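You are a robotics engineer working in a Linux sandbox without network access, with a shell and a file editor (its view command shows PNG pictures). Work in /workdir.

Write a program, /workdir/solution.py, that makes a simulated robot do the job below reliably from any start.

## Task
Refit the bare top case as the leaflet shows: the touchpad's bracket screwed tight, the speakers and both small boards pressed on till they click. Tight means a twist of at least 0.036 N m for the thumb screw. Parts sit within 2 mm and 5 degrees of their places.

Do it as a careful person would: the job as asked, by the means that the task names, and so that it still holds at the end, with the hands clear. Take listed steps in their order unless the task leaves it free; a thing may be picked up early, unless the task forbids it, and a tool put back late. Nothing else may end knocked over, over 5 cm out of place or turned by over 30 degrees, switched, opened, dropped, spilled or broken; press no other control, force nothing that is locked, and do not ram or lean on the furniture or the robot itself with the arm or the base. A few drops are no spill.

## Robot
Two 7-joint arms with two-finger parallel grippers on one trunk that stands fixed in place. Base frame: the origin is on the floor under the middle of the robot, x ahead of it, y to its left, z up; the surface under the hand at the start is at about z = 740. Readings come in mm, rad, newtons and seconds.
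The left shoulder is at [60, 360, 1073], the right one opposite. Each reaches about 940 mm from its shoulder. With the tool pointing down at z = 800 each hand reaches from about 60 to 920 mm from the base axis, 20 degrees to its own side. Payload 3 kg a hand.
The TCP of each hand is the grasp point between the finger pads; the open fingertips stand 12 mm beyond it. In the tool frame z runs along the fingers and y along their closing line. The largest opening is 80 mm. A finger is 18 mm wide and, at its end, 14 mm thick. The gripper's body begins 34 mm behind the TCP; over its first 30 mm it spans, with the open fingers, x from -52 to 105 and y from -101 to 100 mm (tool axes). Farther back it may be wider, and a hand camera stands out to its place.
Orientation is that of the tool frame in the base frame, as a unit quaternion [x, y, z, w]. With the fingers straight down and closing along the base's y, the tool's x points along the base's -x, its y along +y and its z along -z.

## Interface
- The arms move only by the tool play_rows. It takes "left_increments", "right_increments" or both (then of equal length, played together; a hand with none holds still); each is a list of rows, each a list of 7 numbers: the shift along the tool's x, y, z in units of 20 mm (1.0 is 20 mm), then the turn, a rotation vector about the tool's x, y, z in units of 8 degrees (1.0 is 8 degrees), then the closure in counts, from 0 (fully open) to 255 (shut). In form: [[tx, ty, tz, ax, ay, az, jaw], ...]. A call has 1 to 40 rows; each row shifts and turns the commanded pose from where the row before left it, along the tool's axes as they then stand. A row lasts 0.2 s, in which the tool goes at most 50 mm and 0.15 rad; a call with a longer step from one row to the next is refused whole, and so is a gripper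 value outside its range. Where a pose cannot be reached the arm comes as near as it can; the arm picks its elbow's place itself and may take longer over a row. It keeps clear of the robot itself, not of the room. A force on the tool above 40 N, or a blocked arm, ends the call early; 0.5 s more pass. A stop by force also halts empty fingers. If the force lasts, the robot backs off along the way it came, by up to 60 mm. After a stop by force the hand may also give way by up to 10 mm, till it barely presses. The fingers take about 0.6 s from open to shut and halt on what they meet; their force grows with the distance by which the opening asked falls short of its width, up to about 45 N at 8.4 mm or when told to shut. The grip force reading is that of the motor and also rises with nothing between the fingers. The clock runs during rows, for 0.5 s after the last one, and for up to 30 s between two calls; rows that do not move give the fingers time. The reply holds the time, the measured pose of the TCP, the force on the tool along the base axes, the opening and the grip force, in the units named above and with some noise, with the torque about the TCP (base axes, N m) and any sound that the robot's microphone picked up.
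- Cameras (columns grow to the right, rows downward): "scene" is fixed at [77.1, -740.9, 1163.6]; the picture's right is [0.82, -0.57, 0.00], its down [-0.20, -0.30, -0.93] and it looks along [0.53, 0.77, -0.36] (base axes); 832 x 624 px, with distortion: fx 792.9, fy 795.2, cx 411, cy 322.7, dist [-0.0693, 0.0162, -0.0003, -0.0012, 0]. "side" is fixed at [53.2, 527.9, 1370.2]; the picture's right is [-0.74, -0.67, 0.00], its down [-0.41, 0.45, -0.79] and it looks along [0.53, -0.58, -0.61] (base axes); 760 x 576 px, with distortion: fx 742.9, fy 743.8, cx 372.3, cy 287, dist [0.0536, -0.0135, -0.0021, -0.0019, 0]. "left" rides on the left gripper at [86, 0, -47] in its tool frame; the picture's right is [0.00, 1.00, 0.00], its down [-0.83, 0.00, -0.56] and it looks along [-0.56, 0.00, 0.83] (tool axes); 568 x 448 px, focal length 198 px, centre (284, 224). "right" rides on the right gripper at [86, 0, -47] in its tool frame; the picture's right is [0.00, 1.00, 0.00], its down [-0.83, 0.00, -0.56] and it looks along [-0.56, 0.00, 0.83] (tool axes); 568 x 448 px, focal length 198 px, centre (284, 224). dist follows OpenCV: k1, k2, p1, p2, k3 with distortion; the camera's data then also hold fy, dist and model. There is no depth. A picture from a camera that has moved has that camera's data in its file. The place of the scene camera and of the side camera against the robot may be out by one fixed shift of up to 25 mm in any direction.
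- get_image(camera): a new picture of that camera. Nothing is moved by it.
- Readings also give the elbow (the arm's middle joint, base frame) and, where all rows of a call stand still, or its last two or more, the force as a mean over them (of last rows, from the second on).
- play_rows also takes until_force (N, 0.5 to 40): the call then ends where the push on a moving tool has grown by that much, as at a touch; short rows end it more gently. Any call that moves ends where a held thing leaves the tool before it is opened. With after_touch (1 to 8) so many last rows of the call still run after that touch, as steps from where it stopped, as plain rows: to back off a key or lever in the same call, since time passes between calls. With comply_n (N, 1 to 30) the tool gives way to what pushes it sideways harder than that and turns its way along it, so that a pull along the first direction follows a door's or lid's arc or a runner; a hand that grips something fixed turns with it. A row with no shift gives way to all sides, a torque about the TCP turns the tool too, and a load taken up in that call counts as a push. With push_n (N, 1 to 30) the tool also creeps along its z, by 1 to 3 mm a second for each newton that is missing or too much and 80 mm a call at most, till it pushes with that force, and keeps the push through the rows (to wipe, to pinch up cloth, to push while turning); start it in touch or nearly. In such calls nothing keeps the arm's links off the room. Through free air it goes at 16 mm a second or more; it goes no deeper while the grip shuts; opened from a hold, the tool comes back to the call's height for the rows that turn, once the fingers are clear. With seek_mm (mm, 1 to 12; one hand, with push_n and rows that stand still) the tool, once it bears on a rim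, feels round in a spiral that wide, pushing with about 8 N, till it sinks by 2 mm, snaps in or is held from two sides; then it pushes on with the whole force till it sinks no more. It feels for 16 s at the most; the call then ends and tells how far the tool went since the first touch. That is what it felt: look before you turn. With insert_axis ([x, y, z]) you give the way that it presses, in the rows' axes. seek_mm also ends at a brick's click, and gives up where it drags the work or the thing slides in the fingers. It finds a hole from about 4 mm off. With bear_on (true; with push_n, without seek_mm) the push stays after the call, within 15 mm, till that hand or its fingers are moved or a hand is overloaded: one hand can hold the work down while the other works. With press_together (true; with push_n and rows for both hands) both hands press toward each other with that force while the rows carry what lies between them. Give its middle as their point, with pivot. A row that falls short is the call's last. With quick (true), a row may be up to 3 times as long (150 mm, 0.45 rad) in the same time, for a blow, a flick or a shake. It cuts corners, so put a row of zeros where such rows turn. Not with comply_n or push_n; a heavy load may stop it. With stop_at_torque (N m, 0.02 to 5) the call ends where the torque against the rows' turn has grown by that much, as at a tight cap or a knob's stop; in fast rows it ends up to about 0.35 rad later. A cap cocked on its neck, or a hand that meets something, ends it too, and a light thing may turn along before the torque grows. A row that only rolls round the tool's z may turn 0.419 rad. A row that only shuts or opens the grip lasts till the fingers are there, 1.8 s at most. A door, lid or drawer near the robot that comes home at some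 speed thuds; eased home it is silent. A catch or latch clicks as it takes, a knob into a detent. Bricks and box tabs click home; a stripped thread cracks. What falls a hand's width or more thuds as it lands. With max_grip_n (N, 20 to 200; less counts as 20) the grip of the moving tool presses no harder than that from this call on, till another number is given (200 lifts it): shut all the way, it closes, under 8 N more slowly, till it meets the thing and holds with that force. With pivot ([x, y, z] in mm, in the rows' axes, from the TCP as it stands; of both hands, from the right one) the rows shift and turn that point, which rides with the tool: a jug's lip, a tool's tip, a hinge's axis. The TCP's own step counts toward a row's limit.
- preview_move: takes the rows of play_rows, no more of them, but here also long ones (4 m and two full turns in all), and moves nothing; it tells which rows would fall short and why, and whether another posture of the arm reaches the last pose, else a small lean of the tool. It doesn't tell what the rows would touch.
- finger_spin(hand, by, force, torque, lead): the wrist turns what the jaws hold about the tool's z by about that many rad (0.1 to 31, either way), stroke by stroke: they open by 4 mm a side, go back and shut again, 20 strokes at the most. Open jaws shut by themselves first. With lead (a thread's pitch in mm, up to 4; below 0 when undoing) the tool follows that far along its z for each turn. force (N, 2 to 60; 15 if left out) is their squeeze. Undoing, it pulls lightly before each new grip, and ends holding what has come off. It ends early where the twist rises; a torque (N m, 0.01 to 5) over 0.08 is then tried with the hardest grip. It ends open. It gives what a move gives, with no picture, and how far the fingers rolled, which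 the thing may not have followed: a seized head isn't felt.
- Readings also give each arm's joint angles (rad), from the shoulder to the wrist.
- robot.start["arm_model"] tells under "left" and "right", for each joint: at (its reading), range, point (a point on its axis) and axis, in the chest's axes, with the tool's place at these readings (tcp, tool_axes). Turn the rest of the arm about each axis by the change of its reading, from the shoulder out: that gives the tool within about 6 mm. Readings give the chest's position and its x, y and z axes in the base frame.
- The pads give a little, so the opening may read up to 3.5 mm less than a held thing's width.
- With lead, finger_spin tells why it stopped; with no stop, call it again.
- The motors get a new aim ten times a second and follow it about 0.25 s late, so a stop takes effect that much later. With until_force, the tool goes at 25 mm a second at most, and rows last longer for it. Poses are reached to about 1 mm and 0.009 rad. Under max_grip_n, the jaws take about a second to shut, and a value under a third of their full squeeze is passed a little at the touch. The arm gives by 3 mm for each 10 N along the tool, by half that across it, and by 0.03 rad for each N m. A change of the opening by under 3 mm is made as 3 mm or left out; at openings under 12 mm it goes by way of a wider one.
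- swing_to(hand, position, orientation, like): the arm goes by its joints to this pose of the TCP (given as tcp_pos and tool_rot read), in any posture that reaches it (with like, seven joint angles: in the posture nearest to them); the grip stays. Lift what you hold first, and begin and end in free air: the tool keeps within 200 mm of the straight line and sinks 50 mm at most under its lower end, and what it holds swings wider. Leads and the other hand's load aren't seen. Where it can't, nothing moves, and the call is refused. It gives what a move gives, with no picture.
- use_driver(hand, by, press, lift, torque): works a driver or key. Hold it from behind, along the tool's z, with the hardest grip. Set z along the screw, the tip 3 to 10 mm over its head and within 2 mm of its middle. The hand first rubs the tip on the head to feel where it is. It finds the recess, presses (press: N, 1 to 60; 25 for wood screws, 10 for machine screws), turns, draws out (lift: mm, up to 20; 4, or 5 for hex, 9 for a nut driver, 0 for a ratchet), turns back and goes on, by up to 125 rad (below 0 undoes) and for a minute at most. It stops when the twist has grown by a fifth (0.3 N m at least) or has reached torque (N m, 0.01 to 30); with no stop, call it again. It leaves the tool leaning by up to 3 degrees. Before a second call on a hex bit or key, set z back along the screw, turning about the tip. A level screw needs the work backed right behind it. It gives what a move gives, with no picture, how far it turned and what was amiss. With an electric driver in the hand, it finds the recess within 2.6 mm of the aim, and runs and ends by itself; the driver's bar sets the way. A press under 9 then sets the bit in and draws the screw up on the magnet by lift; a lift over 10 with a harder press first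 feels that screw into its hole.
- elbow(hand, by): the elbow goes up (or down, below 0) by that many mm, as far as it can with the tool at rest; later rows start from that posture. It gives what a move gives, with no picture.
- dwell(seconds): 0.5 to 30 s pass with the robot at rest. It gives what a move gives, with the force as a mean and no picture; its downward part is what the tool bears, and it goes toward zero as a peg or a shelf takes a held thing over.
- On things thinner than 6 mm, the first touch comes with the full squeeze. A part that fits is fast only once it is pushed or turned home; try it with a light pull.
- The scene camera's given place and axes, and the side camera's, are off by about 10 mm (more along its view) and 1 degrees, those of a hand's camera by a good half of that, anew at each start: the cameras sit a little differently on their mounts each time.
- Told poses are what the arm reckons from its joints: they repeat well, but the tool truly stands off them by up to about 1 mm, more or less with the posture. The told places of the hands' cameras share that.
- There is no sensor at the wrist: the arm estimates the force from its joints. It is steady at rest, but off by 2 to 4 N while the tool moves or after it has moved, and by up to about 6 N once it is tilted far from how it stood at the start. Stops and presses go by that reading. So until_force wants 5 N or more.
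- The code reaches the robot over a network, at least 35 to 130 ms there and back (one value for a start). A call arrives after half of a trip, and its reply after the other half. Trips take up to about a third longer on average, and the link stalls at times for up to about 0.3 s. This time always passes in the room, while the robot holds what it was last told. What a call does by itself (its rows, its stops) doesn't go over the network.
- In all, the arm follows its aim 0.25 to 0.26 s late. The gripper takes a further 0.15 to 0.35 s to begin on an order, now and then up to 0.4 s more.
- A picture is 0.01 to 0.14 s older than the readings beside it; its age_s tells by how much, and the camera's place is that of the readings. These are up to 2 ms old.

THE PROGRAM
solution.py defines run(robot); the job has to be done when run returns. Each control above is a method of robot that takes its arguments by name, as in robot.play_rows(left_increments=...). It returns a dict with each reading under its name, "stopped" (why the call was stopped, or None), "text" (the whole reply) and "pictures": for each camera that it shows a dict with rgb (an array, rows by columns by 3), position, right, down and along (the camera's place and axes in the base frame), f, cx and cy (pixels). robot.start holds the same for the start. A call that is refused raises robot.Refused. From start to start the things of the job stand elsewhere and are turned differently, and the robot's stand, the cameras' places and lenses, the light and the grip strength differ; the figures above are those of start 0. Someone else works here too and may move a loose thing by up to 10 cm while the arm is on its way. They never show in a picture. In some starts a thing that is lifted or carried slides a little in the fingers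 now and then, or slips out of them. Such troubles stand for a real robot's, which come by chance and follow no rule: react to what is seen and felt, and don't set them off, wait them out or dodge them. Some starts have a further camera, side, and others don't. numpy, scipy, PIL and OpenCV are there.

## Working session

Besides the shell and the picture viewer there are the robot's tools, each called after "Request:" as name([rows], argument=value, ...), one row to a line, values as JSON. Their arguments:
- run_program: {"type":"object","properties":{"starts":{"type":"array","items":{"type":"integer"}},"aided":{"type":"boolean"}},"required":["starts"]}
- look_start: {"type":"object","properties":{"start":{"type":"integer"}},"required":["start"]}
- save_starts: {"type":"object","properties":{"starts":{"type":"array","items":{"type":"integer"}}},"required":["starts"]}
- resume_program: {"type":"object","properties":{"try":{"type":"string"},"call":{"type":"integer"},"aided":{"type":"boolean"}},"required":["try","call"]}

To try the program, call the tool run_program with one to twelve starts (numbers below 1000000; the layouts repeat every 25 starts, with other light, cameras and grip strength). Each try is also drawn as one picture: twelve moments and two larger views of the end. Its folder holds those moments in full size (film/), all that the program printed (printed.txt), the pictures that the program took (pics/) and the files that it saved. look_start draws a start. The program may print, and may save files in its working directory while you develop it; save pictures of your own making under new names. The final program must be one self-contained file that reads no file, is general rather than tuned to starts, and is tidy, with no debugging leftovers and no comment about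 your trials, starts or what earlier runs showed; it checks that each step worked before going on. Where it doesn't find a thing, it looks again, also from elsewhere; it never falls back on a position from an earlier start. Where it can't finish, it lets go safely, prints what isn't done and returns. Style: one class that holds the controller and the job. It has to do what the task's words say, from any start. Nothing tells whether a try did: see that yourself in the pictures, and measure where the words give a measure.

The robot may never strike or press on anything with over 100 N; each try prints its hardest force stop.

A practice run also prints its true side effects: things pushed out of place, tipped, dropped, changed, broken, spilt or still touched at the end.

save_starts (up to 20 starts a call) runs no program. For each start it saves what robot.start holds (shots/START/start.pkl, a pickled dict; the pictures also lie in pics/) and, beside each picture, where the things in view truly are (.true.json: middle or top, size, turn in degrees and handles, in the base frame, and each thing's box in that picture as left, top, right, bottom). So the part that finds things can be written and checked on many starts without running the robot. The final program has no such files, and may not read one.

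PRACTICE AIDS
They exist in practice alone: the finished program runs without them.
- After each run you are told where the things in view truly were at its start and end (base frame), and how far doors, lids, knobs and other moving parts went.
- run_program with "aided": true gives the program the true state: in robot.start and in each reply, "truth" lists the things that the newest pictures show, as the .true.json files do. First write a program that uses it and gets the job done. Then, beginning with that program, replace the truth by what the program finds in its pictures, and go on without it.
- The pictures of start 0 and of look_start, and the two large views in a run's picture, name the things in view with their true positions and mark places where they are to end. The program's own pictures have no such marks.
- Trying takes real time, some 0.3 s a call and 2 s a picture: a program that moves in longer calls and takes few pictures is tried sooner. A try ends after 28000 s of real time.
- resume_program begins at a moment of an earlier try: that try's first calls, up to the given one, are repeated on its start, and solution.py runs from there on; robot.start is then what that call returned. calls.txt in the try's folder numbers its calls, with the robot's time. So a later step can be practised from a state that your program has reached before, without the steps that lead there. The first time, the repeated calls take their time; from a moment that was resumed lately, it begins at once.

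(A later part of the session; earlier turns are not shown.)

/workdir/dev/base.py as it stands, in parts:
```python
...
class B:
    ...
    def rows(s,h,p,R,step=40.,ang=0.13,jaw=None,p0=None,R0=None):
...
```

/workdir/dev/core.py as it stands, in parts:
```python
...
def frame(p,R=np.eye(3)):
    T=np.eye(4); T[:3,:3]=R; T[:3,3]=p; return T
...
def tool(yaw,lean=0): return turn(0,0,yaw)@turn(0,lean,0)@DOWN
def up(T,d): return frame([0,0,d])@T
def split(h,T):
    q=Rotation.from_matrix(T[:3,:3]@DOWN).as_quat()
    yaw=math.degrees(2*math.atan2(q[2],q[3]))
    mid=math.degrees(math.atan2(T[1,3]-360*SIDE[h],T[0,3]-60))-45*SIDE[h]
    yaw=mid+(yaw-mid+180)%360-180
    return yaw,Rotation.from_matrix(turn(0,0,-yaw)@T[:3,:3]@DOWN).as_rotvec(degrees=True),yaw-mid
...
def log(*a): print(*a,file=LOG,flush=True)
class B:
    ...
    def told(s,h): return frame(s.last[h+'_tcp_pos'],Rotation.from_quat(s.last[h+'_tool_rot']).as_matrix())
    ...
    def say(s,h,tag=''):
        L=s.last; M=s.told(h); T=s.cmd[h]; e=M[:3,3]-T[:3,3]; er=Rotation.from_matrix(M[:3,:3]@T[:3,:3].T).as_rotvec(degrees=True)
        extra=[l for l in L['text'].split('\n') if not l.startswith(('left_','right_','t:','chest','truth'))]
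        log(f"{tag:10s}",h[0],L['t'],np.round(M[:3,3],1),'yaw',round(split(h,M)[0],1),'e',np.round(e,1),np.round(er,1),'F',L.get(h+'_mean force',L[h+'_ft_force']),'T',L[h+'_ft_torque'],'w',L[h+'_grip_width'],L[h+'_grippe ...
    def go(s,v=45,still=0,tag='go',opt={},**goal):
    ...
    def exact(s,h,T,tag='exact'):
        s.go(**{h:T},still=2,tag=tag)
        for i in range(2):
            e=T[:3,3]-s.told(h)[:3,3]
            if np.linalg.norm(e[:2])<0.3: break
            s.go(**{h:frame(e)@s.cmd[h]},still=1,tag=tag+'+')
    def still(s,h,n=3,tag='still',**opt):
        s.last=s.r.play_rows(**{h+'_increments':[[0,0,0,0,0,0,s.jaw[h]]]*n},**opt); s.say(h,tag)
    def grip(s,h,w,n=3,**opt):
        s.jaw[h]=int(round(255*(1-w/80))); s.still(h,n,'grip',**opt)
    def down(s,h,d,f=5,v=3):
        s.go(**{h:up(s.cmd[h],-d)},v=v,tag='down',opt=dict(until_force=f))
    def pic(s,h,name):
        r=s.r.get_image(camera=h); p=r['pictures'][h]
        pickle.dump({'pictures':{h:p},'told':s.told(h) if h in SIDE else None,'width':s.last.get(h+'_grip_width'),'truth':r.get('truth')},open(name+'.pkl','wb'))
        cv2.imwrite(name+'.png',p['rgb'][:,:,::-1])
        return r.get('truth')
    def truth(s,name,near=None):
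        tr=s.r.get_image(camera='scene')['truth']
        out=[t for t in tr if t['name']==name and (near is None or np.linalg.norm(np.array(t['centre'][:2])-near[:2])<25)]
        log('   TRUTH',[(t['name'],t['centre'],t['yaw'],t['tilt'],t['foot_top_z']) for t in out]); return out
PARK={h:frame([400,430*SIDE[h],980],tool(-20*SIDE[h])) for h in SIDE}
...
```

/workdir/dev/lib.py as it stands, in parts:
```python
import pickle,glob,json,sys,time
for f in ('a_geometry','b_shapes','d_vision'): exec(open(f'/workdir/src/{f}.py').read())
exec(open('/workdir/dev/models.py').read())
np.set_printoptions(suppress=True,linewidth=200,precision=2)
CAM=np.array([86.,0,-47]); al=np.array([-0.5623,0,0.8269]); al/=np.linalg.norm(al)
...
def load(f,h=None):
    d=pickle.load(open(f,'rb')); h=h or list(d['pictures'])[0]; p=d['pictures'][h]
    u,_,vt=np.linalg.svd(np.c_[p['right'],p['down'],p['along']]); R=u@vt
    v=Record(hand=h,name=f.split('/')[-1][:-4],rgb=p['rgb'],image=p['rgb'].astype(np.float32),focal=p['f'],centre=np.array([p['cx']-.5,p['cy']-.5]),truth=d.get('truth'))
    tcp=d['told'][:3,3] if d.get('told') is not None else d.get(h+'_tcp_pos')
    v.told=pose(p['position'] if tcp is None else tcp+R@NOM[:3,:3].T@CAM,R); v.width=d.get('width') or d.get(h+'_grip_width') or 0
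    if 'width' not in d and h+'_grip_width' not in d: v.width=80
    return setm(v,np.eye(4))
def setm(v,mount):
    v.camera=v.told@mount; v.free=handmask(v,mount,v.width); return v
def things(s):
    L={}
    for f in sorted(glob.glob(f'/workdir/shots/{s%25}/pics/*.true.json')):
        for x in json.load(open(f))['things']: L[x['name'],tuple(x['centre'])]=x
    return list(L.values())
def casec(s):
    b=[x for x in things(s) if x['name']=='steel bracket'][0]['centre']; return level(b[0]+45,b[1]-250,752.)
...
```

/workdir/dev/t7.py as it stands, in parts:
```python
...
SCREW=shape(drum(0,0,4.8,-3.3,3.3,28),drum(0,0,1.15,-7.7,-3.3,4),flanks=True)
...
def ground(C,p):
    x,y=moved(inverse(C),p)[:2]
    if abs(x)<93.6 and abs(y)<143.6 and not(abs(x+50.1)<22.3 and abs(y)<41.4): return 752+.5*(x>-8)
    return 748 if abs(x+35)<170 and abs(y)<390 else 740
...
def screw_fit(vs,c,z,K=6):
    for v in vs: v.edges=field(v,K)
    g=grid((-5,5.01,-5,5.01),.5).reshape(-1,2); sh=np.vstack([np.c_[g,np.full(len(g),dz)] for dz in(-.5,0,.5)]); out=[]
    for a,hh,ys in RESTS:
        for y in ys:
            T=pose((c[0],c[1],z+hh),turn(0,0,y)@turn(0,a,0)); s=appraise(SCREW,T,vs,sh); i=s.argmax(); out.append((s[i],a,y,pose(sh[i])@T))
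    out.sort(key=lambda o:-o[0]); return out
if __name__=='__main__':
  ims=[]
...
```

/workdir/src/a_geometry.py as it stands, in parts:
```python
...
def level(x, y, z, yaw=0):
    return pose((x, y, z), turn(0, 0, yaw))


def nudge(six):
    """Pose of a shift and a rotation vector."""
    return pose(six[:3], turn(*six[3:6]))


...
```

```bash
cd /workdir/dev; cat > e7.py <<'E'
CAL=%s
def view(b,h,name,mount):
    b.pic(h,name); v=load(name+'.pkl'); return setm(v,nudge(mount))
def wiggle(b,h,offs):
    A=b.cmd[h]; rows=[]; last=np.zeros(3)
    for o in offs:
        d=A[:3,:3].T@(np.array(o,float)-last); last=np.array(o,float); rows.append([*map(float,d/20),0,0,0,b.jaw[h]])
    b.last=b.r.play_rows(**{h+'_increments':rows}); b.cmd[h]=frame(last)@A
    return b.told(h)[:3,3]-b.cmd[h][:3,3]
def precision(b,h,P,yaw):
    b.go(**{h:frame(P,tool(yaw))},still=2); rng=np.random.default_rng(1); Z=np.array([0,0,1.]); D=np.array([1,1,1.])
    for style in range(7):
        E=[]
        for k in range(9):
            d=np.r_[rng.uniform(-.8,.8,2),0]
            offs=[[d],[d,d,d,d,d],[d+4*Z,d+4*Z,d+2*Z,d],[d+3*D,d+3*D,d+1.5*D,d],[d+a*D for a in(2,-1.6,1.2,-.9,.6,-.3,0)],[d+a*D for a in(3,3,2,1,.5,.2,0,0,0)],[d+1.5*(1-j/8)*np.array([math.cos(j*2.1),math.sin(j*2.1),math.cos(j*3.14)]) for j in range(9)]][style]
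            E.append(wiggle(b,h,offs))
        E=np.array(E); log('STYLE',h,style,'mean',E.mean(0).round(2),'std',E.std(0).round(2),E[:,:2].round(1).tolist())
def run(robot):
    b=B(robot); tr=robot.start['truth']; C=casec(tr); key={(625,20):8,(675,70):10,(625,-30):13}[tuple(C[:2].astype(int))]
    if key==13:
        b.go(right=PARK['right']); precision(b,'left',C+(-50,50,60),-60); h='left'
        for t,y in zip([t for t in tr if t['name']=='speaker'],(105,-105)):
            G=frame([*t['centre'][:2],759.5+TIP],tool(t['yaw'])); b.jaw[h]=int(255*(1-30/80))
            b.go(left=up(G,50)); b.exact(h,up(G,12)); b.go(left=up(b.cmd[h],-12),v=6,still=1); b.grip(h,0,4); b.go(left=up(b.cmd[h],35),v=15)
            D=frame([C[0]-68,C[1]+y,757+TIP],tool(-90)); b.go(left=up(D,35)); b.exact(h,up(D,10)); b.pic(h,f'spk{y}a'); b.down(h,14); b.pic(h,f'spk{y}b')
            for f in(10,18,28): b.still(h,10,f'press{f}',push_n=f)
            b.grip(h,26,3); b.cmd[h]=b.told(h); b.go(left=up(b.cmd[h],35),v=15); b.pic(h,f'spk{y}c'); b.truth('speaker')
        b.go(left=PARK['left']); precision(b,'right',C+(90,-50,90),30); return
    h,o='right','left'; b.go(left=PARK['left']); k=0
    for t in tr:
        if t['name']!='thumb screw' or t['tilt']<60 or t['centre'][0]>800: continue
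        k+=1; c=np.array(t['centre'],float); rad=math.degrees(math.atan2(c[1]+360,c[0]-60))
        for again in range(2):
            vs=[]; b.jaw[h]=0
            for j,(yaw,back) in enumerate(((rad+45,50),(rad+85,0),(rad+5,0))):
                R=tool(yaw); T=frame(c+(0,0,35)-back*R[:,0],R)
                if j==0: b.go(right=up(T,50))
                b.go(right=T,still=1); vs.append(view(b,h,f'v{k}{again}{j}',CAL[key,h]))
            n=min([x for x in vs[-1].truth if x['name']=='thumb screw'],key=lambda x:np.linalg.norm(c-x['centre'])); d=np.linalg.norm(c-n['centre']); c=np.array(n['centre'],float)
            if d<5: break
        z=ground(level(*C),c); out=screw_fit(vs,c,z); sc,a,y,S=out[0]; S,sup=fit(SCREW,S,vs,(1,1,1,3,3,.1) if a==90 else (1,1,1,.1,.1,.1),(1.5,1.5,1.5))
        log('SCREW',n,a,y,sc,sup,S[:3,3],S[:3,2])
        if a==180: G=frame([*S[:2,3],z+6.7+.6+TIP],tool(rad)); G0=G
        else:
            yaw=math.degrees(math.atan2(S[1,2],S[0,2])); R=tool(yaw); G=frame([*(S[:2,3]+(3.3+9)*R[:2,0]),z+1.5+TIP],R); G0=G@frame([2,0,0]); log('rel yaw',split(h,G)[2])
        b.jaw[h]=int(255*(1-16/80)); b.go(right=up(G0,25)); b.exact(h,up(G0,12)); b.down(h,12); b.pic(h,f'g{k}a')
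        if a==90:
            b.grip(h,5,3); b.go(right=b.cmd[h]@frame([-2.7,0,0]),v=1); b.pic(h,f'g{k}b')
        b.grip(h,0,4); inhand=np.linalg.inv(b.told(h))@S
        if a==90: inhand[:3,3]=(-12.3,0,inhand[2,3]); ax=np.array([-1.,0,0])
        else: inhand[1,3]=0; ax=np.array([0,0,1.])
        b.go(right=up(b.cmd[h],40),v=15); b.pic(h,f'g{k}c'); b.truth('thumb screw')
        H=np.array([450,0,865.]); RA=tool(90) if a==90 else tool(-90,90); A=frame(H-RA@inhand[:3,3],RA); RB=tool(90,90); Bp=frame(H-RB@(0,0,TIP-5+3.3),RB)
        b.go(right=frame([*b.cmd[h][:2,3],885],b.cmd[h][:3,:3]))
        b.jaw[o]=int(255*(1-24/80)); b.go(right=frame((0,-40,0))@A,left=frame((0,60,0))@Bp); b.go(right=A,left=frame((0,25,0))@Bp,still=2); b.say(h); b.pic(o,f'h{k}a'); b.pic(h,f'h{k}A'); b.pic('scene',f'h{k}s')
        e=(b.told(h)@inhand)[:3,3]-H; Bp=frame(e)@Bp
        b.exact(o,frame((0,10,0))@Bp); b.pic(o,f'h{k}b')
        b.go(left=b.cmd[o]@frame((0,0,10)),v=3,opt=dict(until_force=5)); b.pic(o,f'h{k}c')
        b.grip(o,0,4); b.say(h); b.pic(o,f'h{k}d'); b.grip(h,20,3); b.go(right=frame((0,-50,0))@b.cmd[h],v=15); b.pic(o,f'h{k}e'); b.truth('thumb screw')
        D=frame([C[0]-160,C[1]+60*k-40,748+6+TIP],tool(-30)); b.go(right=PARK['right'],left=up(D,110)); b.go(left=up(D,8)); b.pic(o,f'p{k}a'); b.down(o,14); b.grip(o,20,3); b.go(left=up(b.cmd[o],35),v=15); b.pic(o,f'p{k}b'); b.truth('thumb screw'); b.go(left=PARK['left'])
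E
cat > mk7.py <<'E'
import pickle,re
cal=pickle.load(open('cal.pkl','rb')); C={k:[round(float(x),3) for x in v[:6]] for k,v in cal.items()}
lib=open('lib.py').read(); lib=lib[lib.index('np.set_print'):lib.index('def things')]
t7=open('t7.py').read(); t7=t7[t7.index('SCREW='):t7.index("if __name__")]
open('../solution.py','w').write(''.join(open(f'../src/{f}.py').read() for f in('a_geometry','b_shapes','d_vision'))+open('core.py').read()+lib+t7+open('e7.py').read()%repr(C))
E
python3 mk7.py; cd ..; python3 -c "import solution"; rm -f log.txt
```

```text
(no output)
```

Request:
run_program(starts=[8,10,13], aided=true)

```text
start 8: the program ran to its end; ended at 121 s after 97 calls; force stops 0; side effects: none; picture: runs/012_start8/film.png
truly, at the start (base frame, mm): touchpad middle [715.0, 205.0, 760.0], turned 64.0 degrees; steel bracket middle [580.0, 270.0, 760.0], turned -93.0 degrees; keyboard support bar middle [520.0, -255.0, 760.0], turned -88.0 degrees; thumb screw middle [620.0, 133.0, 759.0], turned 73.0 degrees; thumb screw middle [510.0, 47.0, 754.0], turned -15.0 degrees; thumb screw middle [432.0, -284.0, 754.0], turned 41.0 degrees; thumb screw middle [565.0, -381.0, 745.0], turned 0.0 degrees; speaker middle [490.0, 220.0, 761.0], turned -82.0 degrees; speaker middle [490.0, 320.0, 761.0], turned -96.0 degrees; power button board middle [615.0, -195.0, 760.0], turned -90.0 degrees; port board middle [615.0, -285.0, 760.0], turned -90.0 degrees; blue job board middle [590.0, 20.0, 766.0], turned -90.0 degrees; bare top case middle [625.0, 20.0, 754.0], turned -90.0 degrees; test drive middle [715.0, 510.0, 794.0], turned -90.0 degrees; top case leaflet middle [901.0, -59.0, 873.0], turned -92.0 degrees
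truly, at the end (base frame, mm): touchpad middle [715.0, 205.0, 760.0], turned 64.0 degrees; steel bracket middle [580.0, 270.0, 760.0], turned -93.0 degrees; keyboard support bar middle [520.0, -255.0, 760.0], turned -88.0 degrees; thumb screw middle [620.0, 133.0, 759.0], turned 73.0 degrees; thumb screw middle [465.0, 40.0, 754.0], turned -10.0 degrees; thumb screw middle [432.0, -284.0, 754.0], turned 41.0 degrees; thumb screw middle [566.0, -384.0, 745.0], turned -9.0 degrees; speaker middle [490.0, 220.0, 761.0], turned -82.0 degrees; speaker middle [490.0, 320.0, 761.0], turned -96.0 degrees; power button board middle [615.0, -194.0, 761.0], turned -90.0 degrees; port board middle [615.0, -285.0, 760.0], turned -90.0 degrees; data lead middle [627.0, -550.0, 743.0]; test drive middle [715.0, 510.0, 794.0], turned -90.0 degrees; power lead middle [627.0, -675.0, 743.0]; graphics card middle [733.0, 565.0, 775.0], turned 0.0 degrees; memory module middle [735.0, 617.0, 760.0], turned -90.0 degrees

start 10: the program ran to its end; ended at 61 s after 46 calls; force stops 0; side effects: none; picture: runs/012_start10/film.png
truly, at the start (base frame, mm): touchpad middle [695.0, -5.0, 762.0], turned 62.0 degrees; steel bracket middle [630.0, 320.0, 760.0], turned -93.0 degrees; keyboard support bar middle [570.0, -205.0, 760.0], turned -88.0 degrees; thumb screw middle [821.0, -167.0, 745.0], turned 70.0 degrees; thumb screw middle [458.0, -159.0, 745.0], turned 86.0 degrees; thumb screw middle [838.0, -240.0, 745.0], turned -89.0 degrees; thumb screw middle [523.0, -207.0, 754.0], turned 35.0 degrees; speaker middle [540.0, 270.0, 761.0], turned -82.0 degrees; speaker middle [540.0, 370.0, 761.0], turned -96.0 degrees; power button board middle [665.0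, -145.0, 760.0], turned -90.0 degrees; port board middle [665.0, -235.0, 760.0], turned -90.0 degrees; bare top case middle [675.0, 70.0, 754.0], turned -90.0 degrees; blue job board middle [640.0, 70.0, 766.0], turned -90.0 degrees; data lead middle [677.0, -500.0, 743.0]; top case leaflet middle [970.0, 178.0, 873.0], turned -82.0 degrees; data plug middle [810.0, -471.0, 745.0], turned -90.0 degrees
truly, at the end (base frame, mm): touchpad middle [695.0, -5.0, 762.0], turned 62.0 degrees; steel bracket middle [630.0, 320.0, 760.0], turned -93.0 degrees; keyboard support bar middle [570.0, -205.0, 760.0], turned -88.0 degrees; thumb screw middle [821.0, -167.0, 745.0], turned 70.0 degrees; thumb screw middle [458.0, -159.0, 745.0], turned 86.0 degrees; thumb screw middle [838.0, -240.0, 745.0], turned -89.0 degrees; thumb screw middle [523.0, -207.0, 754.0], turned 35.0 degrees; speaker middle [540.0, 270.0, 761.0], turned -82.0 degrees; speaker middle [540.0, 370.0, 761.0], turned -96.0 degrees; power button board middle [665.0, -145.0, 761.0], turned -90.0 degrees; port board middle [665.0, -235.0, 760.0], turned -90.0 degrees; data lead middle [677.0, -500.0, 743.0]; power lead middle [676.0, -625.0, 743.0]; test drive middle [765.0, 560.0, 794.0], turned -90.0 degrees

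start 13: the program ran to its end; ended at 287 s after 170 calls; force stops 0; side effects: none; picture: runs/012_start13/film.png
truly, at the start (base frame, mm): touchpad middle [740.0, 189.0, 755.0], turned -64.0 degrees; steel bracket middle [580.0, 220.0, 760.0], turned -93.0 degrees; keyboard support bar middle [520.0, -305.0, 760.0], turned -88.0 degrees; thumb screw middle [473.0, -127.0, 754.0], turned 141.0 degrees; thumb screw middle [651.0, -416.0, 754.0], turned -167.0 degrees; thumb screw middle [480.0, -95.0, 754.0], turned -169.0 degrees; thumb screw middle [460.0, -344.0, 754.0], turned -25.0 degrees; speaker middle [490.0, 170.0, 761.0], turned -82.0 degrees; speaker middle [490.0, 270.0, 761.0], turned -96.0 degrees; power button board middle [615.0, -245.0, 760.0], turned -90.0 degrees; port board middle [615.0, -335.0, 760.0], turned -90.0 degrees; bare top case middle [625.0, -30.0, 754.0], turned -90.0 degrees; blue job board middle [590.0, -30.0, 766.0], turned -90.0 degrees; top case leaflet middle [914.0, -47.0, 873.0], turned -94.0 degrees; data lead middle [627.0, -600.0, 743.0]; test drive middle [715.0, 460.0, 794.0], turned -90.0 degrees
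truly, at the end (base frame, mm): touchpad middle [740.0, 189.0, 755.0], turned -64.0 degrees; steel bracket middle [580.0, 220.0, 760.0], turned -93.0 degrees; keyboard support bar middle [520.0, -305.0, 760.0], turned -88.0 degrees; thumb screw middle [473.0, -127.0, 754.0], turned 141.0 degrees; thumb screw middle [651.0, -416.0, 754.0], turned -167.0 degrees; thumb screw middle [480.0, -95.0, 754.0], turned -169.0 degrees; thumb screw middle [460.0, -344.0, 754.0], turned -25.0 degrees; speaker middle [557.0, 75.0, 757.0], turned -90.0 degrees; speaker middle [557.0, -135.0, 757.0], turned -90.0 degrees; power button board middle [615.0, -244.0, 761.0], turned -90.0 degrees; port board middle [615.0, -335.0, 760.0], turned -90.0 degrees; bare top case middle [626.0, -30.0, 754.0], turned -90.0 degrees; blue job board middle [590.0, -30.0, 766.0], turned -90.0 degrees; top case leaflet middle [914.0, -47.0, 873.0], turned -94.0 degrees; test drive middle [715.0, 460.0, 794.0], turned -90.0 degrees; graphics card middle [733.0, 515.0, 775.0], turned 0.0 degrees
```

```bash
cd /workdir/runs; grep STYLE 012_start13/log.txt | cut -c1-200; grep -E "down|press|TRUTH" 012_start13/log.txt | sed 's/T \[[^]]*\]//' | cut -c1-220; for s in 8 10; do echo == $s; grep -vE "^(exact|go) " 012_start$s/log.txt | sed 's/T \[[^]]*\]//' | cut -c1-230| grep -v "^exact"; done
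```

```text
STYLE left 0 mean [ 0.46 -0.47  0.53] std [0.34 0.35 0.25] [[0.1, -1.0], [0.2, -0.8], [0.5, -0.7], [-0.1, -0.6], [0.3, -0.5], [0.7, -0.2], [0.7, 0.2], [0.9, -0.2], [0.8, -0.4]]
STYLE left 1 mean [ 0.26 -0.32  0.34] std [0.46 0.25 0.05] [[0.1, -0.4], [-0.3, -0.1], [0.8, -0.5], [0.9, -0.7], [0.8, -0.3], [-0.0, -0.4], [-0.1, 0.2], [-0.3, -0.2], [0.4, -0.4]]
STYLE left 2 mean [ 0.47 -0.19  0.42] std [0.28 0.29 0.19] [[-0.0, -0.5], [0.1, 0.1], [0.6, -0.2], [0.6, 0.2], [0.2, -0.7], [0.6, -0.0], [1.0, 0.0], [0.6, -0.4], [0.5, -0.1]]
STYLE left 3 mean [0.7  0.76 0.41] std [0.32 0.4  0.22] [[0.6, 0.3], [0.2, 0.2], [0.5, 0.4], [0.6, 0.5], [0.5, 0.9], [0.8, 0.8], [0.9, 1.1], [0.8, 1.5], [1.4, 1.1]]
STYLE left 4 mean [0.71 0.72 0.37] std [0.16 0.27 0.15] [[0.6, 1.1], [0.7, 0.8], [0.4, 1.0], [0.8, 0.7], [0.9, 0.8], [0.8, 1.0], [0.8, 0.4], [0.6, 0.4], [0.8, 0.4]]
STYLE left 5 mean [ 0.45 -0.08  0.41] std [0.17 0.42 0.26] [[0.5, 0.7], [0.3, 0.1], [0.6, 0.4], [0.4, -0.1], [0.2, -0.5], [0.5, -0.2], [0.4, 0.0], [0.7, -0.7], [0.4, -0.4]]
STYLE left 6 mean [ 0.23 -0.4  -0.14] std [0.18 0.36 0.39] [[0.3, -1.2], [0.4, -0.6], [0.1, -0.5], [0.2, -0.1], [0.6, -0.3], [-0.0, -0.5], [0.1, 0.0], [0.2, 0.0], [0.1, -0.4]]
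STYLE right 0 mean [ 0.61  0.18 -0.36] std [0.22 0.31 0.07] [[0.3, 0.2], [0.8, -0.1], [1.1, -0.0], [0.5, 0.1], [0.4, 0.8], [0.5, -0.3], [0.5, 0.5], [0.8, 0.4], [0.5, 0.1]]
STYLE right 1 mean [ 0.74  0.35 -0.28] std [0.24 0.29 0.13] [[1.0, 0.5], [0.6, 0.8], [0.6, 0.1], [0.8, 0.3], [0.7, 0.7], [0.7, 0.6], [1.1, 0.3], [0.9, -0.1], [0.2, 0.1]]
STYLE right 2 mean [ 0.47  0.44 -0.09] std [0.31 0.27 0.2 ] [[1.0, 0.2], [-0.1, 0.4], [0.7, 0.1], [0.5, 0.5], [0.0, 0.5], [0.5, 0.3], [0.6, 1.0], [0.3, 0.6], [0.7, 0.5]]
STYLE right 3 mean [ 1.11  0.33 -0.21] std [0.35 0.38 0.25] [[0.5, -0.3], [0.7, 0.1], [1.4, 1.1], [0.9, 0.3], [0.9, 0.5], [1.3, 0.0], [1.4, 0.4], [1.4, 0.5], [1.5, 0.4]]
STYLE right 4 mean [ 1.25  0.43 -0.23] std [0.14 0.34 0.26] [[1.3, 0.6], [1.1, 0.3], [1.5, 0.9], [1.2, 0.1], [1.4, 0.1], [1.3, 0.7], [0.9, 0.9], [1.2, -0.1], [1.3, 0.5]]
STYLE right 5 mean [ 0.76 -0.05 -0.01] std [0.22 0.42 0.3 ] [[0.8, 0.4], [1.3, 0.4], [0.7, 0.3], [0.7, 0.0], [0.8, -0.5], [0.5, 0.3], [0.9, -0.3], [0.5, -0.2], [0.6, -0.9]]
STYLE right 6 mean [ 1.37 -0.87 -0.61] std [0.55 0.24 0.34] [[0.5, -0.6], [0.7, -0.6], [1.1, -0.8], [1.0, -1.0], [1.4, -0.8], [1.7, -1.2], [1.9, -0.8], [2.0, -0.7], [2.0, -1.4]]
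down       l 128.1 [556.8  75.  774.5] yaw -90.0 e [-0.2  0.   9.2] [ 0.1  0.2 -0. ] F [0.6, 0.7, -1.7]  w 15.9 29.7 left joints allow a turn about the tool's z of: [3.316, -3.84] | stopped in row 4 (left hand): the forc
press10    l 130.8 [556.6  75.3 767.9] yaw -89.8 e [-0.2  0.3 -6.6] [ 0.  -0.2  0.2] F [-2.79, 5.75, 8.13]  w 15.9 30.0 left joints allow a turn about the tool's z of: [3.316, -3.84] | heard: snap
press18    l 133.4 [556.7  75.3 767.9] yaw -89.8 e [-0.1  0.3 -6.6] [ 0.  -0.2  0.2] F [-6.31, 8.41, 17.61]  w 15.9 29.9 left joints allow a turn about the tool's z of: [3.316, -3.84]
press28    l 136.0 [556.7  75.3 767.9] yaw -89.8 e [-0.1  0.3 -6.6] [ 0.  -0.2  0.2] F [-9.91, 10.68, 27.65]  w 15.9 29.8 left joints allow a turn about the tool's z of: [3.316, -3.84]
   TRUTH [('speaker', [556.0, 75.0, 757.0], -90.0, 0, [752.0, 762.0]), ('speaker', [490.0, 270.0, 761.0], -96.0, 0, [756.0, 765.0])]
down       l 158.9 [ 557.1 -135.2  771.1] yaw -90.0 e [0.1 0.  5.1] [ 0.  -0.2 -0. ] F [0.5, 2.0, -2.4]  w 15.9 29.6 left joints allow a turn about the tool's z of: [3.316, -3.316] | stopped in row 5 (left hand): the for
press10    l 161.6 [ 557.2 -135.6  770.8] yaw -89.8 e [ 0.1 -0.4 -0.3] [-0.1 -0.1  0.2] F [-2.46, 4.95, 9.34]  w 15.9 30.5 left joints allow a turn about the tool's z of: [3.316, -3.316]
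press18    l 164.2 [ 556.9 -135.8  770.5] yaw -90.0 e [-0.2 -0.6 -0.6] [-0.1 -0.1 -0. ] F [-5.24, 7.56, 17.27]  w 15.9 29.7 left joints allow a turn about the tool's z of: [3.316, -3.316]
press28    l 166.8 [ 556.6 -136.1  769. ] yaw -90.0 e [-0.5 -0.9 -2.1] [-0.2 -0.2 -0. ] F [-8.84, 12.34, 26.74]  w 15.9 29.8 left joints allow a turn about the tool's z of: [3.316, -3.142] | heard: snap
   TRUTH [('speaker', [557.0, 75.0, 757.0], -90.0, 0, [752.0, 762.0]), ('speaker', [557.0, -135.0, 757.0], -90.0, 0, [752.0, 762.0])]
== 8
SCREW {'name': 'thumb screw', 'centre': [485.0, 133.0, 754.0], 'size': [10.0, 10.0, 11.0], 'yaw': 26.0, 'tilt': 180, 'foot_top_z': [748.0, 759.0]} 180 0 0.5453487070523794 0.6716853073572504 [486.17 131.91 751.27] [-0.  0. -1.]
down       r 28.6 [487.  131.8 767. ] yaw 42.1 e [-0.1  0.1  0.3] [ 0.1 -0.1 -0. ] F [1.1, 0.4, 0.5]  w 15.5 0.0 right joints allow a turn about the tool's z of: [2.443, -4.363]
grip       r 30.4 [486.9 131.8 767.9] yaw 42.1 e [-0.2  0.1  1.2] [ 0.1 -0.1 -0. ] F [-0.65, -0.35, 1.79]  w 1.5 28.0 right joints allow a turn about the tool's z of: [2.443, -4.363]
   TRUTH [('thumb screw', [620.0, 133.0, 759.0], 73.0, 0, [753.0, 764.0]), ('thumb screw', [484.0, 132.0, 793.0], 21.0, 180, [787.0, 799.0]), ('thumb screw', [432.0, -284.0, 754.0], 41.0, 0, [748.0, 759.0]), ('thumb screw', [565.0
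           r 39.9 [449.9 -16.5 864.9] yaw -90.2 e [-0.1  0.1  0.4] [ 0.1  0.1 -0.2] F [-0.64, -1.36, -2.59]  w 1.5 28.4 left joints allow a turn about the tool's z of: [3.84, -1.92] | right joints allow a turn about the tool's z o
grip       l 45.1 [449.7  10.4 865.3] yaw 89.5 e [-0.3 -0.3 -0.1] [-0.  -0.2 -0.2] F [-1.61, 0.82, 2.17]  w 8.1 28.0 left joints allow a turn about the tool's z of: [3.84, -1.92]
           r 45.1 [450.4 -16.7 865. ] yaw -90.2 e [ 0.4 -0.1  0.5] [ 0.  -0.  -0.2] F [1.5, -1.59, -2.62]  w 1.5 28.4 left joints allow a turn about the tool's z of: [3.84, -1.92]
grip       r 46.6 [449.8 -16.4 864.8] yaw -90.2 e [-0.2  0.2  0.3] [ 0.  -0.  -0.2] F [2.48, -2.24, -2.49]  w 20.4 0.0 right joints allow a turn about the tool's z of: [1.92, -3.84]
   TRUTH [('thumb screw', [620.0, 133.0, 759.0], 73.0, 0, [753.0, 764.0]), ('thumb screw', [450.0, -2.0, 866.0], 179.0, 90, [860.0, 873.0]), ('thumb screw', [432.0, -284.0, 754.0], 41.0, 0, [748.0, 759.0]), ('thumb screw', [565.0,
down       l 56.2 [465.7  40.  765.6] yaw -30.0 e [0.7 0.  5.3] [-0.  -0.1 -0. ] F [-0.1, 0.4, 2.8]  w 8.5 28.2 left joints allow a turn about the tool's z of: [4.538, -2.618] | stopped in row 5 (left hand): the force on the tool 
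grip       l 57.5 [465.7  40.  765.6] yaw -30.0 e [0. 0. 0.] [0. 0. 0.] F [-0.28, 0.34, 2.82]  w 20.7 0.0 left joints allow a turn about the tool's z of: [4.538, -2.618]
   TRUTH [('thumb screw', [620.0, 133.0, 759.0], 73.0, 0, [753.0, 764.0]), ('thumb screw', [465.0, 40.0, 754.0], -10.0, 0, [748.0, 759.0]), ('thumb screw', [432.0, -284.0, 754.0], 41.0, 0, [748.0, 759.0]), ('thumb screw', [565.0, 
SCREW {'name': 'thumb screw', 'centre': [565.0, -381.0, 745.0], 'size': [10.0, 10.0, 11.0], 'yaw': 0.0, 'tilt': 90, 'foot_top_z': [738.0, 752.0]} 90 264 0.4530273610449826 0.7274496149513147 [ 565.32 -384.22  744.99] [-0.04 -1.   
rel yaw -136.16139997202515
down       r 80.0 [ 566.3 -370.8  760.8] yaw -92.4 e [-1.  -1.4  5.7] [-0.2  0.1  0.1] F [0.2, 1.3, -1.0]  w 16.3 0.1 right joints allow a turn about the tool's z of: [1.222, -5.934] | stopped in row 5 (right hand): the force on t
grip       r 81.7 [ 566.3 -370.8  760.8] yaw -92.4 e [0. 0. 0.] [0. 0. 0.] F [0.29, 1.37, -1.19]  w 4.1 0.1 right joints allow a turn about the tool's z of: [1.222, -5.934]
grip       r 85.1 [ 566.2 -372.6  760.6] yaw -92.4 e [ 0.   0.9 -0.2] [0. 0. 0.] F [0.44, 0.47, -0.91]  w 0.0 22.1 right joints allow a turn about the tool's z of: [1.222, -5.934]
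   TRUTH [('thumb screw', [620.0, 133.0, 759.0], 73.0, 0, [753.0, 764.0]), ('thumb screw', [465.0, 40.0, 754.0], -10.0, 0, [748.0, 759.0]), ('thumb screw', [432.0, -284.0, 754.0], 41.0, 0, [748.0, 759.0]), ('thumb screw', [566.0, 
           r 95.2 [451.1 -11.  881. ] yaw 90.0 e [1.1 1.3 0.3] [0.  0.3 0. ] F [1.04, 0.39, -0.04]  w 0.0 21.9 left joints allow a turn about the tool's z of: [3.84, -1.92] | right joints allow a turn about the tool's z of: [3.665
grip       l 102.7 [451.8  12.2 865. ] yaw 89.9 e [-0.2 -0.7  0.8] [-0.1  0.1 -0.2] F [1.66, 1.12, 2.36]  w 0.0 22.0 left joints allow a turn about the tool's z of: [3.84, -1.92]
           r 102.7 [451.1 -11.1 881. ] yaw 89.9 e [1.1 1.2 0.3] [ 0.   0.3 -0.1] F [1.17, 0.42, 0.17]  w 0.0 22.1 left joints allow a turn about the tool's z of: [3.84, -1.92]
grip       r 104.4 [451.1 -11.1 881. ] yaw 89.9 e [1.1 1.2 0.3] [ 0.   0.3 -0.1] F [1.19, 0.4, 0.19]  w 20.0 0.1 right joints allow a turn about the tool's z of: [3.665, -3.491]
   TRUTH [('thumb screw', [620.0, 133.0, 759.0], 73.0, 0, [753.0, 764.0]), ('thumb screw', [465.0, 40.0, 754.0], -10.0, 0, [748.0, 759.0]), ('thumb screw', [432.0, -284.0, 754.0], 41.0, 0, [748.0, 759.0]), ('thumb screw', [566.0, 
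down       l 114.1 [464.1  98.8 761.4] yaw -30.0 e [-0.9 -1.2  1.1] [-0.   0.4 -0. ] F [-0.7, -0.6, 2.8]  w 0.0 21.7 left joints allow a turn about the tool's z of: [4.538, -2.793]
grip       l 115.7 [464.1  98.8 761.4] yaw -30.0 e [-0.9 -1.2  1.1] [-0.   0.4 -0. ] F [-0.68, -0.63, 2.94]  w 20.0 0.1 left joints allow a turn about the tool's z of: [4.538, -2.793]
   TRUTH [('thumb screw', [620.0, 133.0, 759.0], 73.0, 0, [753.0, 764.0]), ('thumb screw', [465.0, 40.0, 754.0], -10.0, 0, [748.0, 759.0]), ('thumb screw', [432.0, -284.0, 754.0], 41.0, 0, [748.0, 759.0]), ('thumb screw', [566.0, 
== 10
SCREW {'name': 'thumb screw', 'centre': [458.0, -159.0, 745.0], 'size': [10.0, 10.0, 11.0], 'yaw': 86.0, 'tilt': 90, 'foot_top_z': [739.0, 751.0]} 90 180 0.5031992365342138 0.8336036265498489 [ 456.38 -158.68  744.81] [-1.    0.06
rel yaw 105.20286758470922
down       r 20.6 [ 470.5 -159.7  760.3] yaw 176.6 e [-0.2 -0.1  6.5] [-0.1 -0.1  0.2] F [-0.4, -0.4, 2.8]  w 16.0 0.0 right joints allow a turn about the tool's z of: [5.585, -1.92] | stopped in row 4 (right hand): the force on t
grip       r 22.3 [ 470.5 -159.7  760.3] yaw 176.6 e [0. 0. 0.] [0. 0. 0.] F [-0.07, -0.26, 2.22]  w 5.7 0.1 right joints allow a turn about the tool's z of: [5.585, -1.92]
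grip       r 25.5 [ 468.2 -159.4  760.2] yaw 176.6 e [ 0.4  0.1 -0.1] [0. 0. 0.] F [0.87, 0.18, 2.44]  w 0.0 25.1 right joints allow a turn about the tool's z of: [5.585, -1.92]
   TRUTH [('thumb screw', [821.0, -167.0, 745.0], 70.0, 90, [739.0, 751.0]), ('thumb screw', [458.0, -159.0, 745.0], 86.0, 90, [739.0, 751.0]), ('thumb screw', [838.0, -240.0, 745.0], -89.0, 90, [739.0, 751.0]), ('thumb screw', [5
           r 34.7 [450.8 -12.2 881.2] yaw 90.0 e [0.8 0.1 0.8] [0. 0. 0.] F [0.02, -1.42, 1.54]  w 0.0 24.6 left joints allow a turn about the tool's z of: [3.84, -1.92] | right joints allow a turn about the tool's z of: [2.793, -
grip       l 42.6 [450.3  10.9 864.9] yaw 90.2 e [1.2 0.1 0.8] [-0.2 -0.1  0.3] F [1.12, 1.43, 3.43]  w 0.0 24.8 left joints allow a turn about the tool's z of: [3.84, -1.92]
           r 42.6 [450.7 -12.3 881.3] yaw 90.0 e [0.7 0.  0.9] [0. 0. 0.] F [0.12, -1.48, 1.52]  w 0.0 24.8 left joints allow a turn about the tool's z of: [3.84, -1.92]
grip       r 44.4 [450.7 -12.3 881.3] yaw 89.5 e [0.7 0.  0.9] [ 0.   0.  -0.5] F [0.37, -1.37, 1.61]  w 20.1 0.1 right joints allow a turn about the tool's z of: [2.793, -3.491]
   TRUTH [('thumb screw', [821.0, -167.0, 745.0], 70.0, 90, [739.0, 751.0]), ('thumb screw', [458.0, -159.0, 745.0], 86.0, 90, [739.0, 751.0]), ('thumb screw', [838.0, -240.0, 745.0], -89.0, 90, [739.0, 751.0]), ('thumb screw', [5
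down       l 54.4 [516.   89.7 762.4] yaw -29.7 e [ 1.  -0.3  2.1] [-0.3 -0.1  0.3] F [0.7, -0.2, 0.0]  w 0.0 25.1 left joints allow a turn about the tool's z of: [4.363, -2.793]
grip       l 56.0 [515.9  89.8 762.4] yaw -29.7 e [ 0.9 -0.2  2.1] [-0.2  0.1  0.3] F [0.69, -0.15, 0.02]  w 20.1 0.0 left joints allow a turn about the tool's z of: [4.363, -2.793]
   TRUTH [('thumb screw', [821.0, -167.0, 745.0], 70.0, 90, [739.0, 751.0]), ('thumb screw', [458.0, -159.0, 745.0], 86.0, 90, [739.0, 751.0]), ('thumb screw', [838.0, -240.0, 745.0], -89.0, 90, [739.0, 751.0]), ('thumb screw', [5
```

```bash
cd /workdir/runs/012_start8; python3 - <<'E'
import cv2,numpy as np
a=[cv2.imread(n+'.png')[::-1,::-1][60:330,130:440] for n in('g1a','g1c','h1a','h1b','h1c','h1d','h1e','p1a')]
s=cv2.imread('h1s.png'); s2=cv2.imread('h2s.png')
top=np.vstack([np.hstack(a[:4]),np.hstack(a[4:])]); top=cv2.resize(top,(1664,724),interpolation=cv2.INTER_CUBIC)
cv2.imwrite('/workdir/pics/a.png',np.vstack([top,np.hstack([s,s2])[:500]]))
E
```

```text
(no output)
```

View /workdir/pics/a.png

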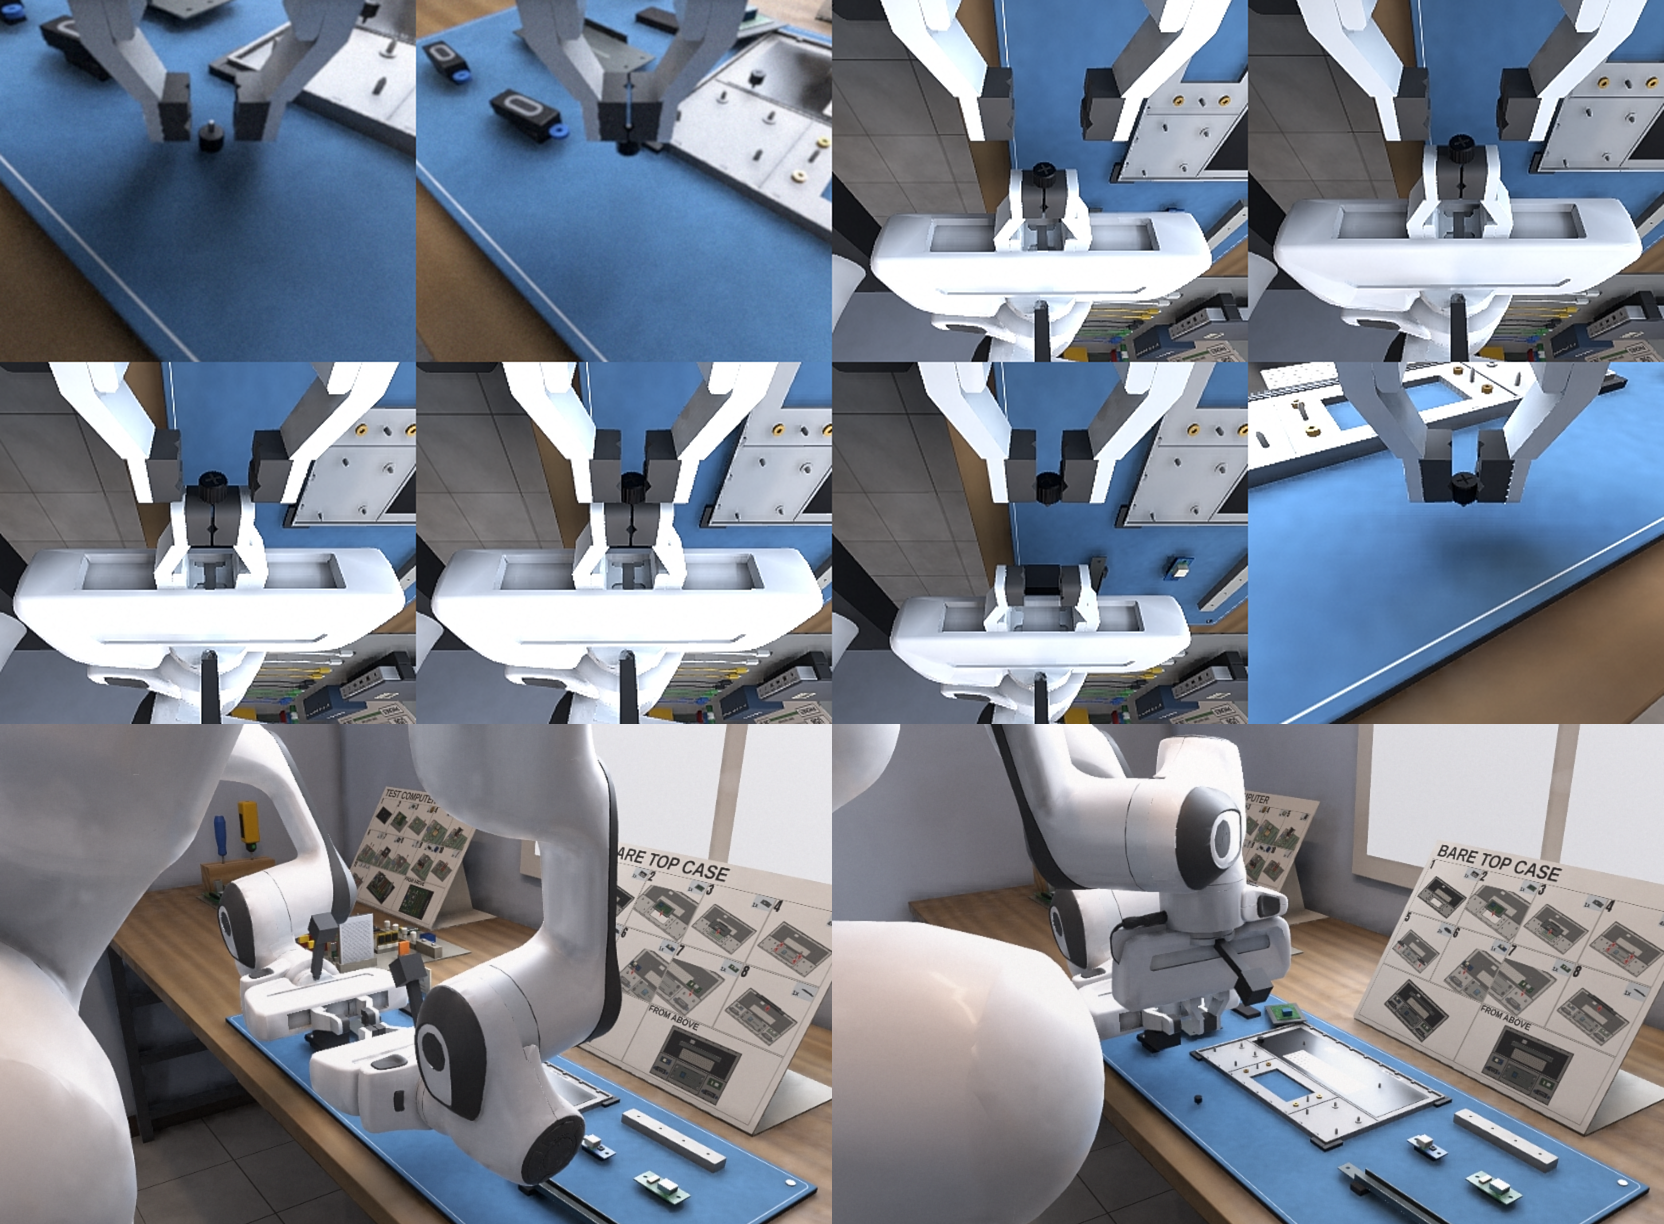

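```bash
cd /workdir/dev; cat > e8.py <<'E'
def run(robot):
    b=B(robot); h='right'; b.jaw[h]=255; xy=np.array([556.9,-84.5]); z0=b.told(h)[2,3]; b.say(h,'start')
    def precise(T):
        b.go(right=T,still=1,tag='x')
        for i in range(5):
            e=T[:3,3]-b.told(h)[:3,3]
            if np.linalg.norm(e[:2])<0.25: break
            b.go(right=frame(0.8*e)@b.cmd[h],tag='x')
    def pull(tag):
        b.cmd[h]=b.told(h); z=b.told(h)[2,3]; b.go(right=up(b.cmd[h],4),v=1.5,opt=dict(until_force=6),tag='x'); log('   PULL',tag,round(b.told(h)[2,3]-z,1),bool(b.last['stopped']),b.last[h+'_grip_width'],b.last[h+'_ft_force'],b.last['stopped']); return bool(b.last['stopped'])
    b.go(right=up(b.told(h),4))
    for dx,dy in((1,0),(-1,0),(0,1),(0,-1)):
        for d in(2.6,2.0,1.5,1.1,0.7,0):
            precise(frame([*(xy+d*np.array([dx,dy])),z0+2.5],tool(45)))
            b.go(right=up(b.cmd[h],-6),v=1.5,opt=dict(until_force=5),tag='x'); P=b.told(h); txt=b.last['text'].split('\n')[-1][:80]
            b.cmd[h]=P; b.go(right=frame(P[:3,3]-(0,0,.8),tool(-45)),tag='x'); Q=b.told(h)
            log('TRY',dx,dy,d,'at',(P[:2,3]-xy).round(1),'z',round(P[2,3]-z0,1),'after',(Q[:2,3]-xy).round(1),round(Q[2,3]-z0,1),b.last[h+'_ft_force'],[l for l in b.last['text'].split('\n') if 'heard' in l])
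            if pull('a'):
                b.cmd[h]=b.told(h); b.go(right=frame(Q[:3,3],tool(60)),tag='x')
                if pull('b'):
                    b.cmd[h]=b.told(h); b.go(right=frame(Q[:3,3],tool(150)),tag='x'); pull('c')
                b.truth('thumb screw',Q[:3,3]); break
E
cat core.py e8.py > ../solution.py
```

```text
(no output)
```

Request:
resume_program(try="008_start13", call=53, aided=true)

```text
start 13: the program ran to its end; ended at 389 s after 183 calls; force stops 0; side effects: none; picture: runs/013_start13/film.png
truly, at the start (base frame, mm): touchpad middle [740.0, 189.0, 755.0], turned -64.0 degrees; steel bracket middle [580.0, 220.0, 760.0], turned -93.0 degrees; keyboard support bar middle [520.0, -305.0, 760.0], turned -88.0 degrees; thumb screw middle [473.0, -127.0, 754.0], turned 141.0 degrees; thumb screw middle [651.0, -416.0, 754.0], turned -167.0 degrees; thumb screw middle [480.0, -95.0, 754.0], turned -169.0 degrees; thumb screw middle [460.0, -344.0, 754.0], turned -25.0 degrees; speaker middle [490.0, 170.0, 761.0], turned -82.0 degrees; speaker middle [490.0, 270.0, 761.0], turned -96.0 degrees; power button board middle [615.0, -245.0, 760.0], turned -90.0 degrees; port board middle [615.0, -335.0, 760.0], turned -90.0 degrees; bare top case middle [625.0, -30.0, 754.0], turned -90.0 degrees; blue job board middle [590.0, -30.0, 766.0], turned -90.0 degrees; top case leaflet middle [914.0, -47.0, 873.0], turned -94.0 degrees; data lead middle [627.0, -600.0, 743.0]; test drive middle [715.0, 460.0, 794.0], turned -90.0 degrees
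truly, at the end (base frame, mm): touchpad middle [575.0, -29.0, 756.0], turned -90.0 degrees; steel bracket middle [575.0, -30.0, 759.0], turned -90.0 degrees; keyboard support bar middle [520.0, -305.0, 760.0], turned -88.0 degrees; thumb screw middle [543.0, -164.0, 757.0], turned -146.0 degrees; thumb screw middle [651.0, -416.0, 754.0], turned -167.0 degrees; thumb screw middle [483.0, -102.0, 753.0], turned -167.0 degrees; thumb screw middle [460.0, -344.0, 754.0], turned -25.0 degrees; speaker middle [490.0, 170.0, 761.0], turned -82.0 degrees; speaker middle [490.0, 270.0, 761.0], turned -96.0 degrees; power button board middle [615.0, -245.0, 761.0], turned -90.0 degrees; port board middle [615.0, -335.0, 760.0], turned -90.0 degrees; blue job board middle [590.0, -30.0, 766.0], turned -90.0 degrees; bare top case middle [625.0, -30.0, 754.0], turned -90.0 degrees; top case leaflet middle [914.0, -47.0, 873.0], turned -94.0 degrees; test drive middle [715.0, 460.0, 794.0], turned -90.0 degrees; graphics card middle [733.0, 515.0, 775.0], turned 0.0 degrees
```

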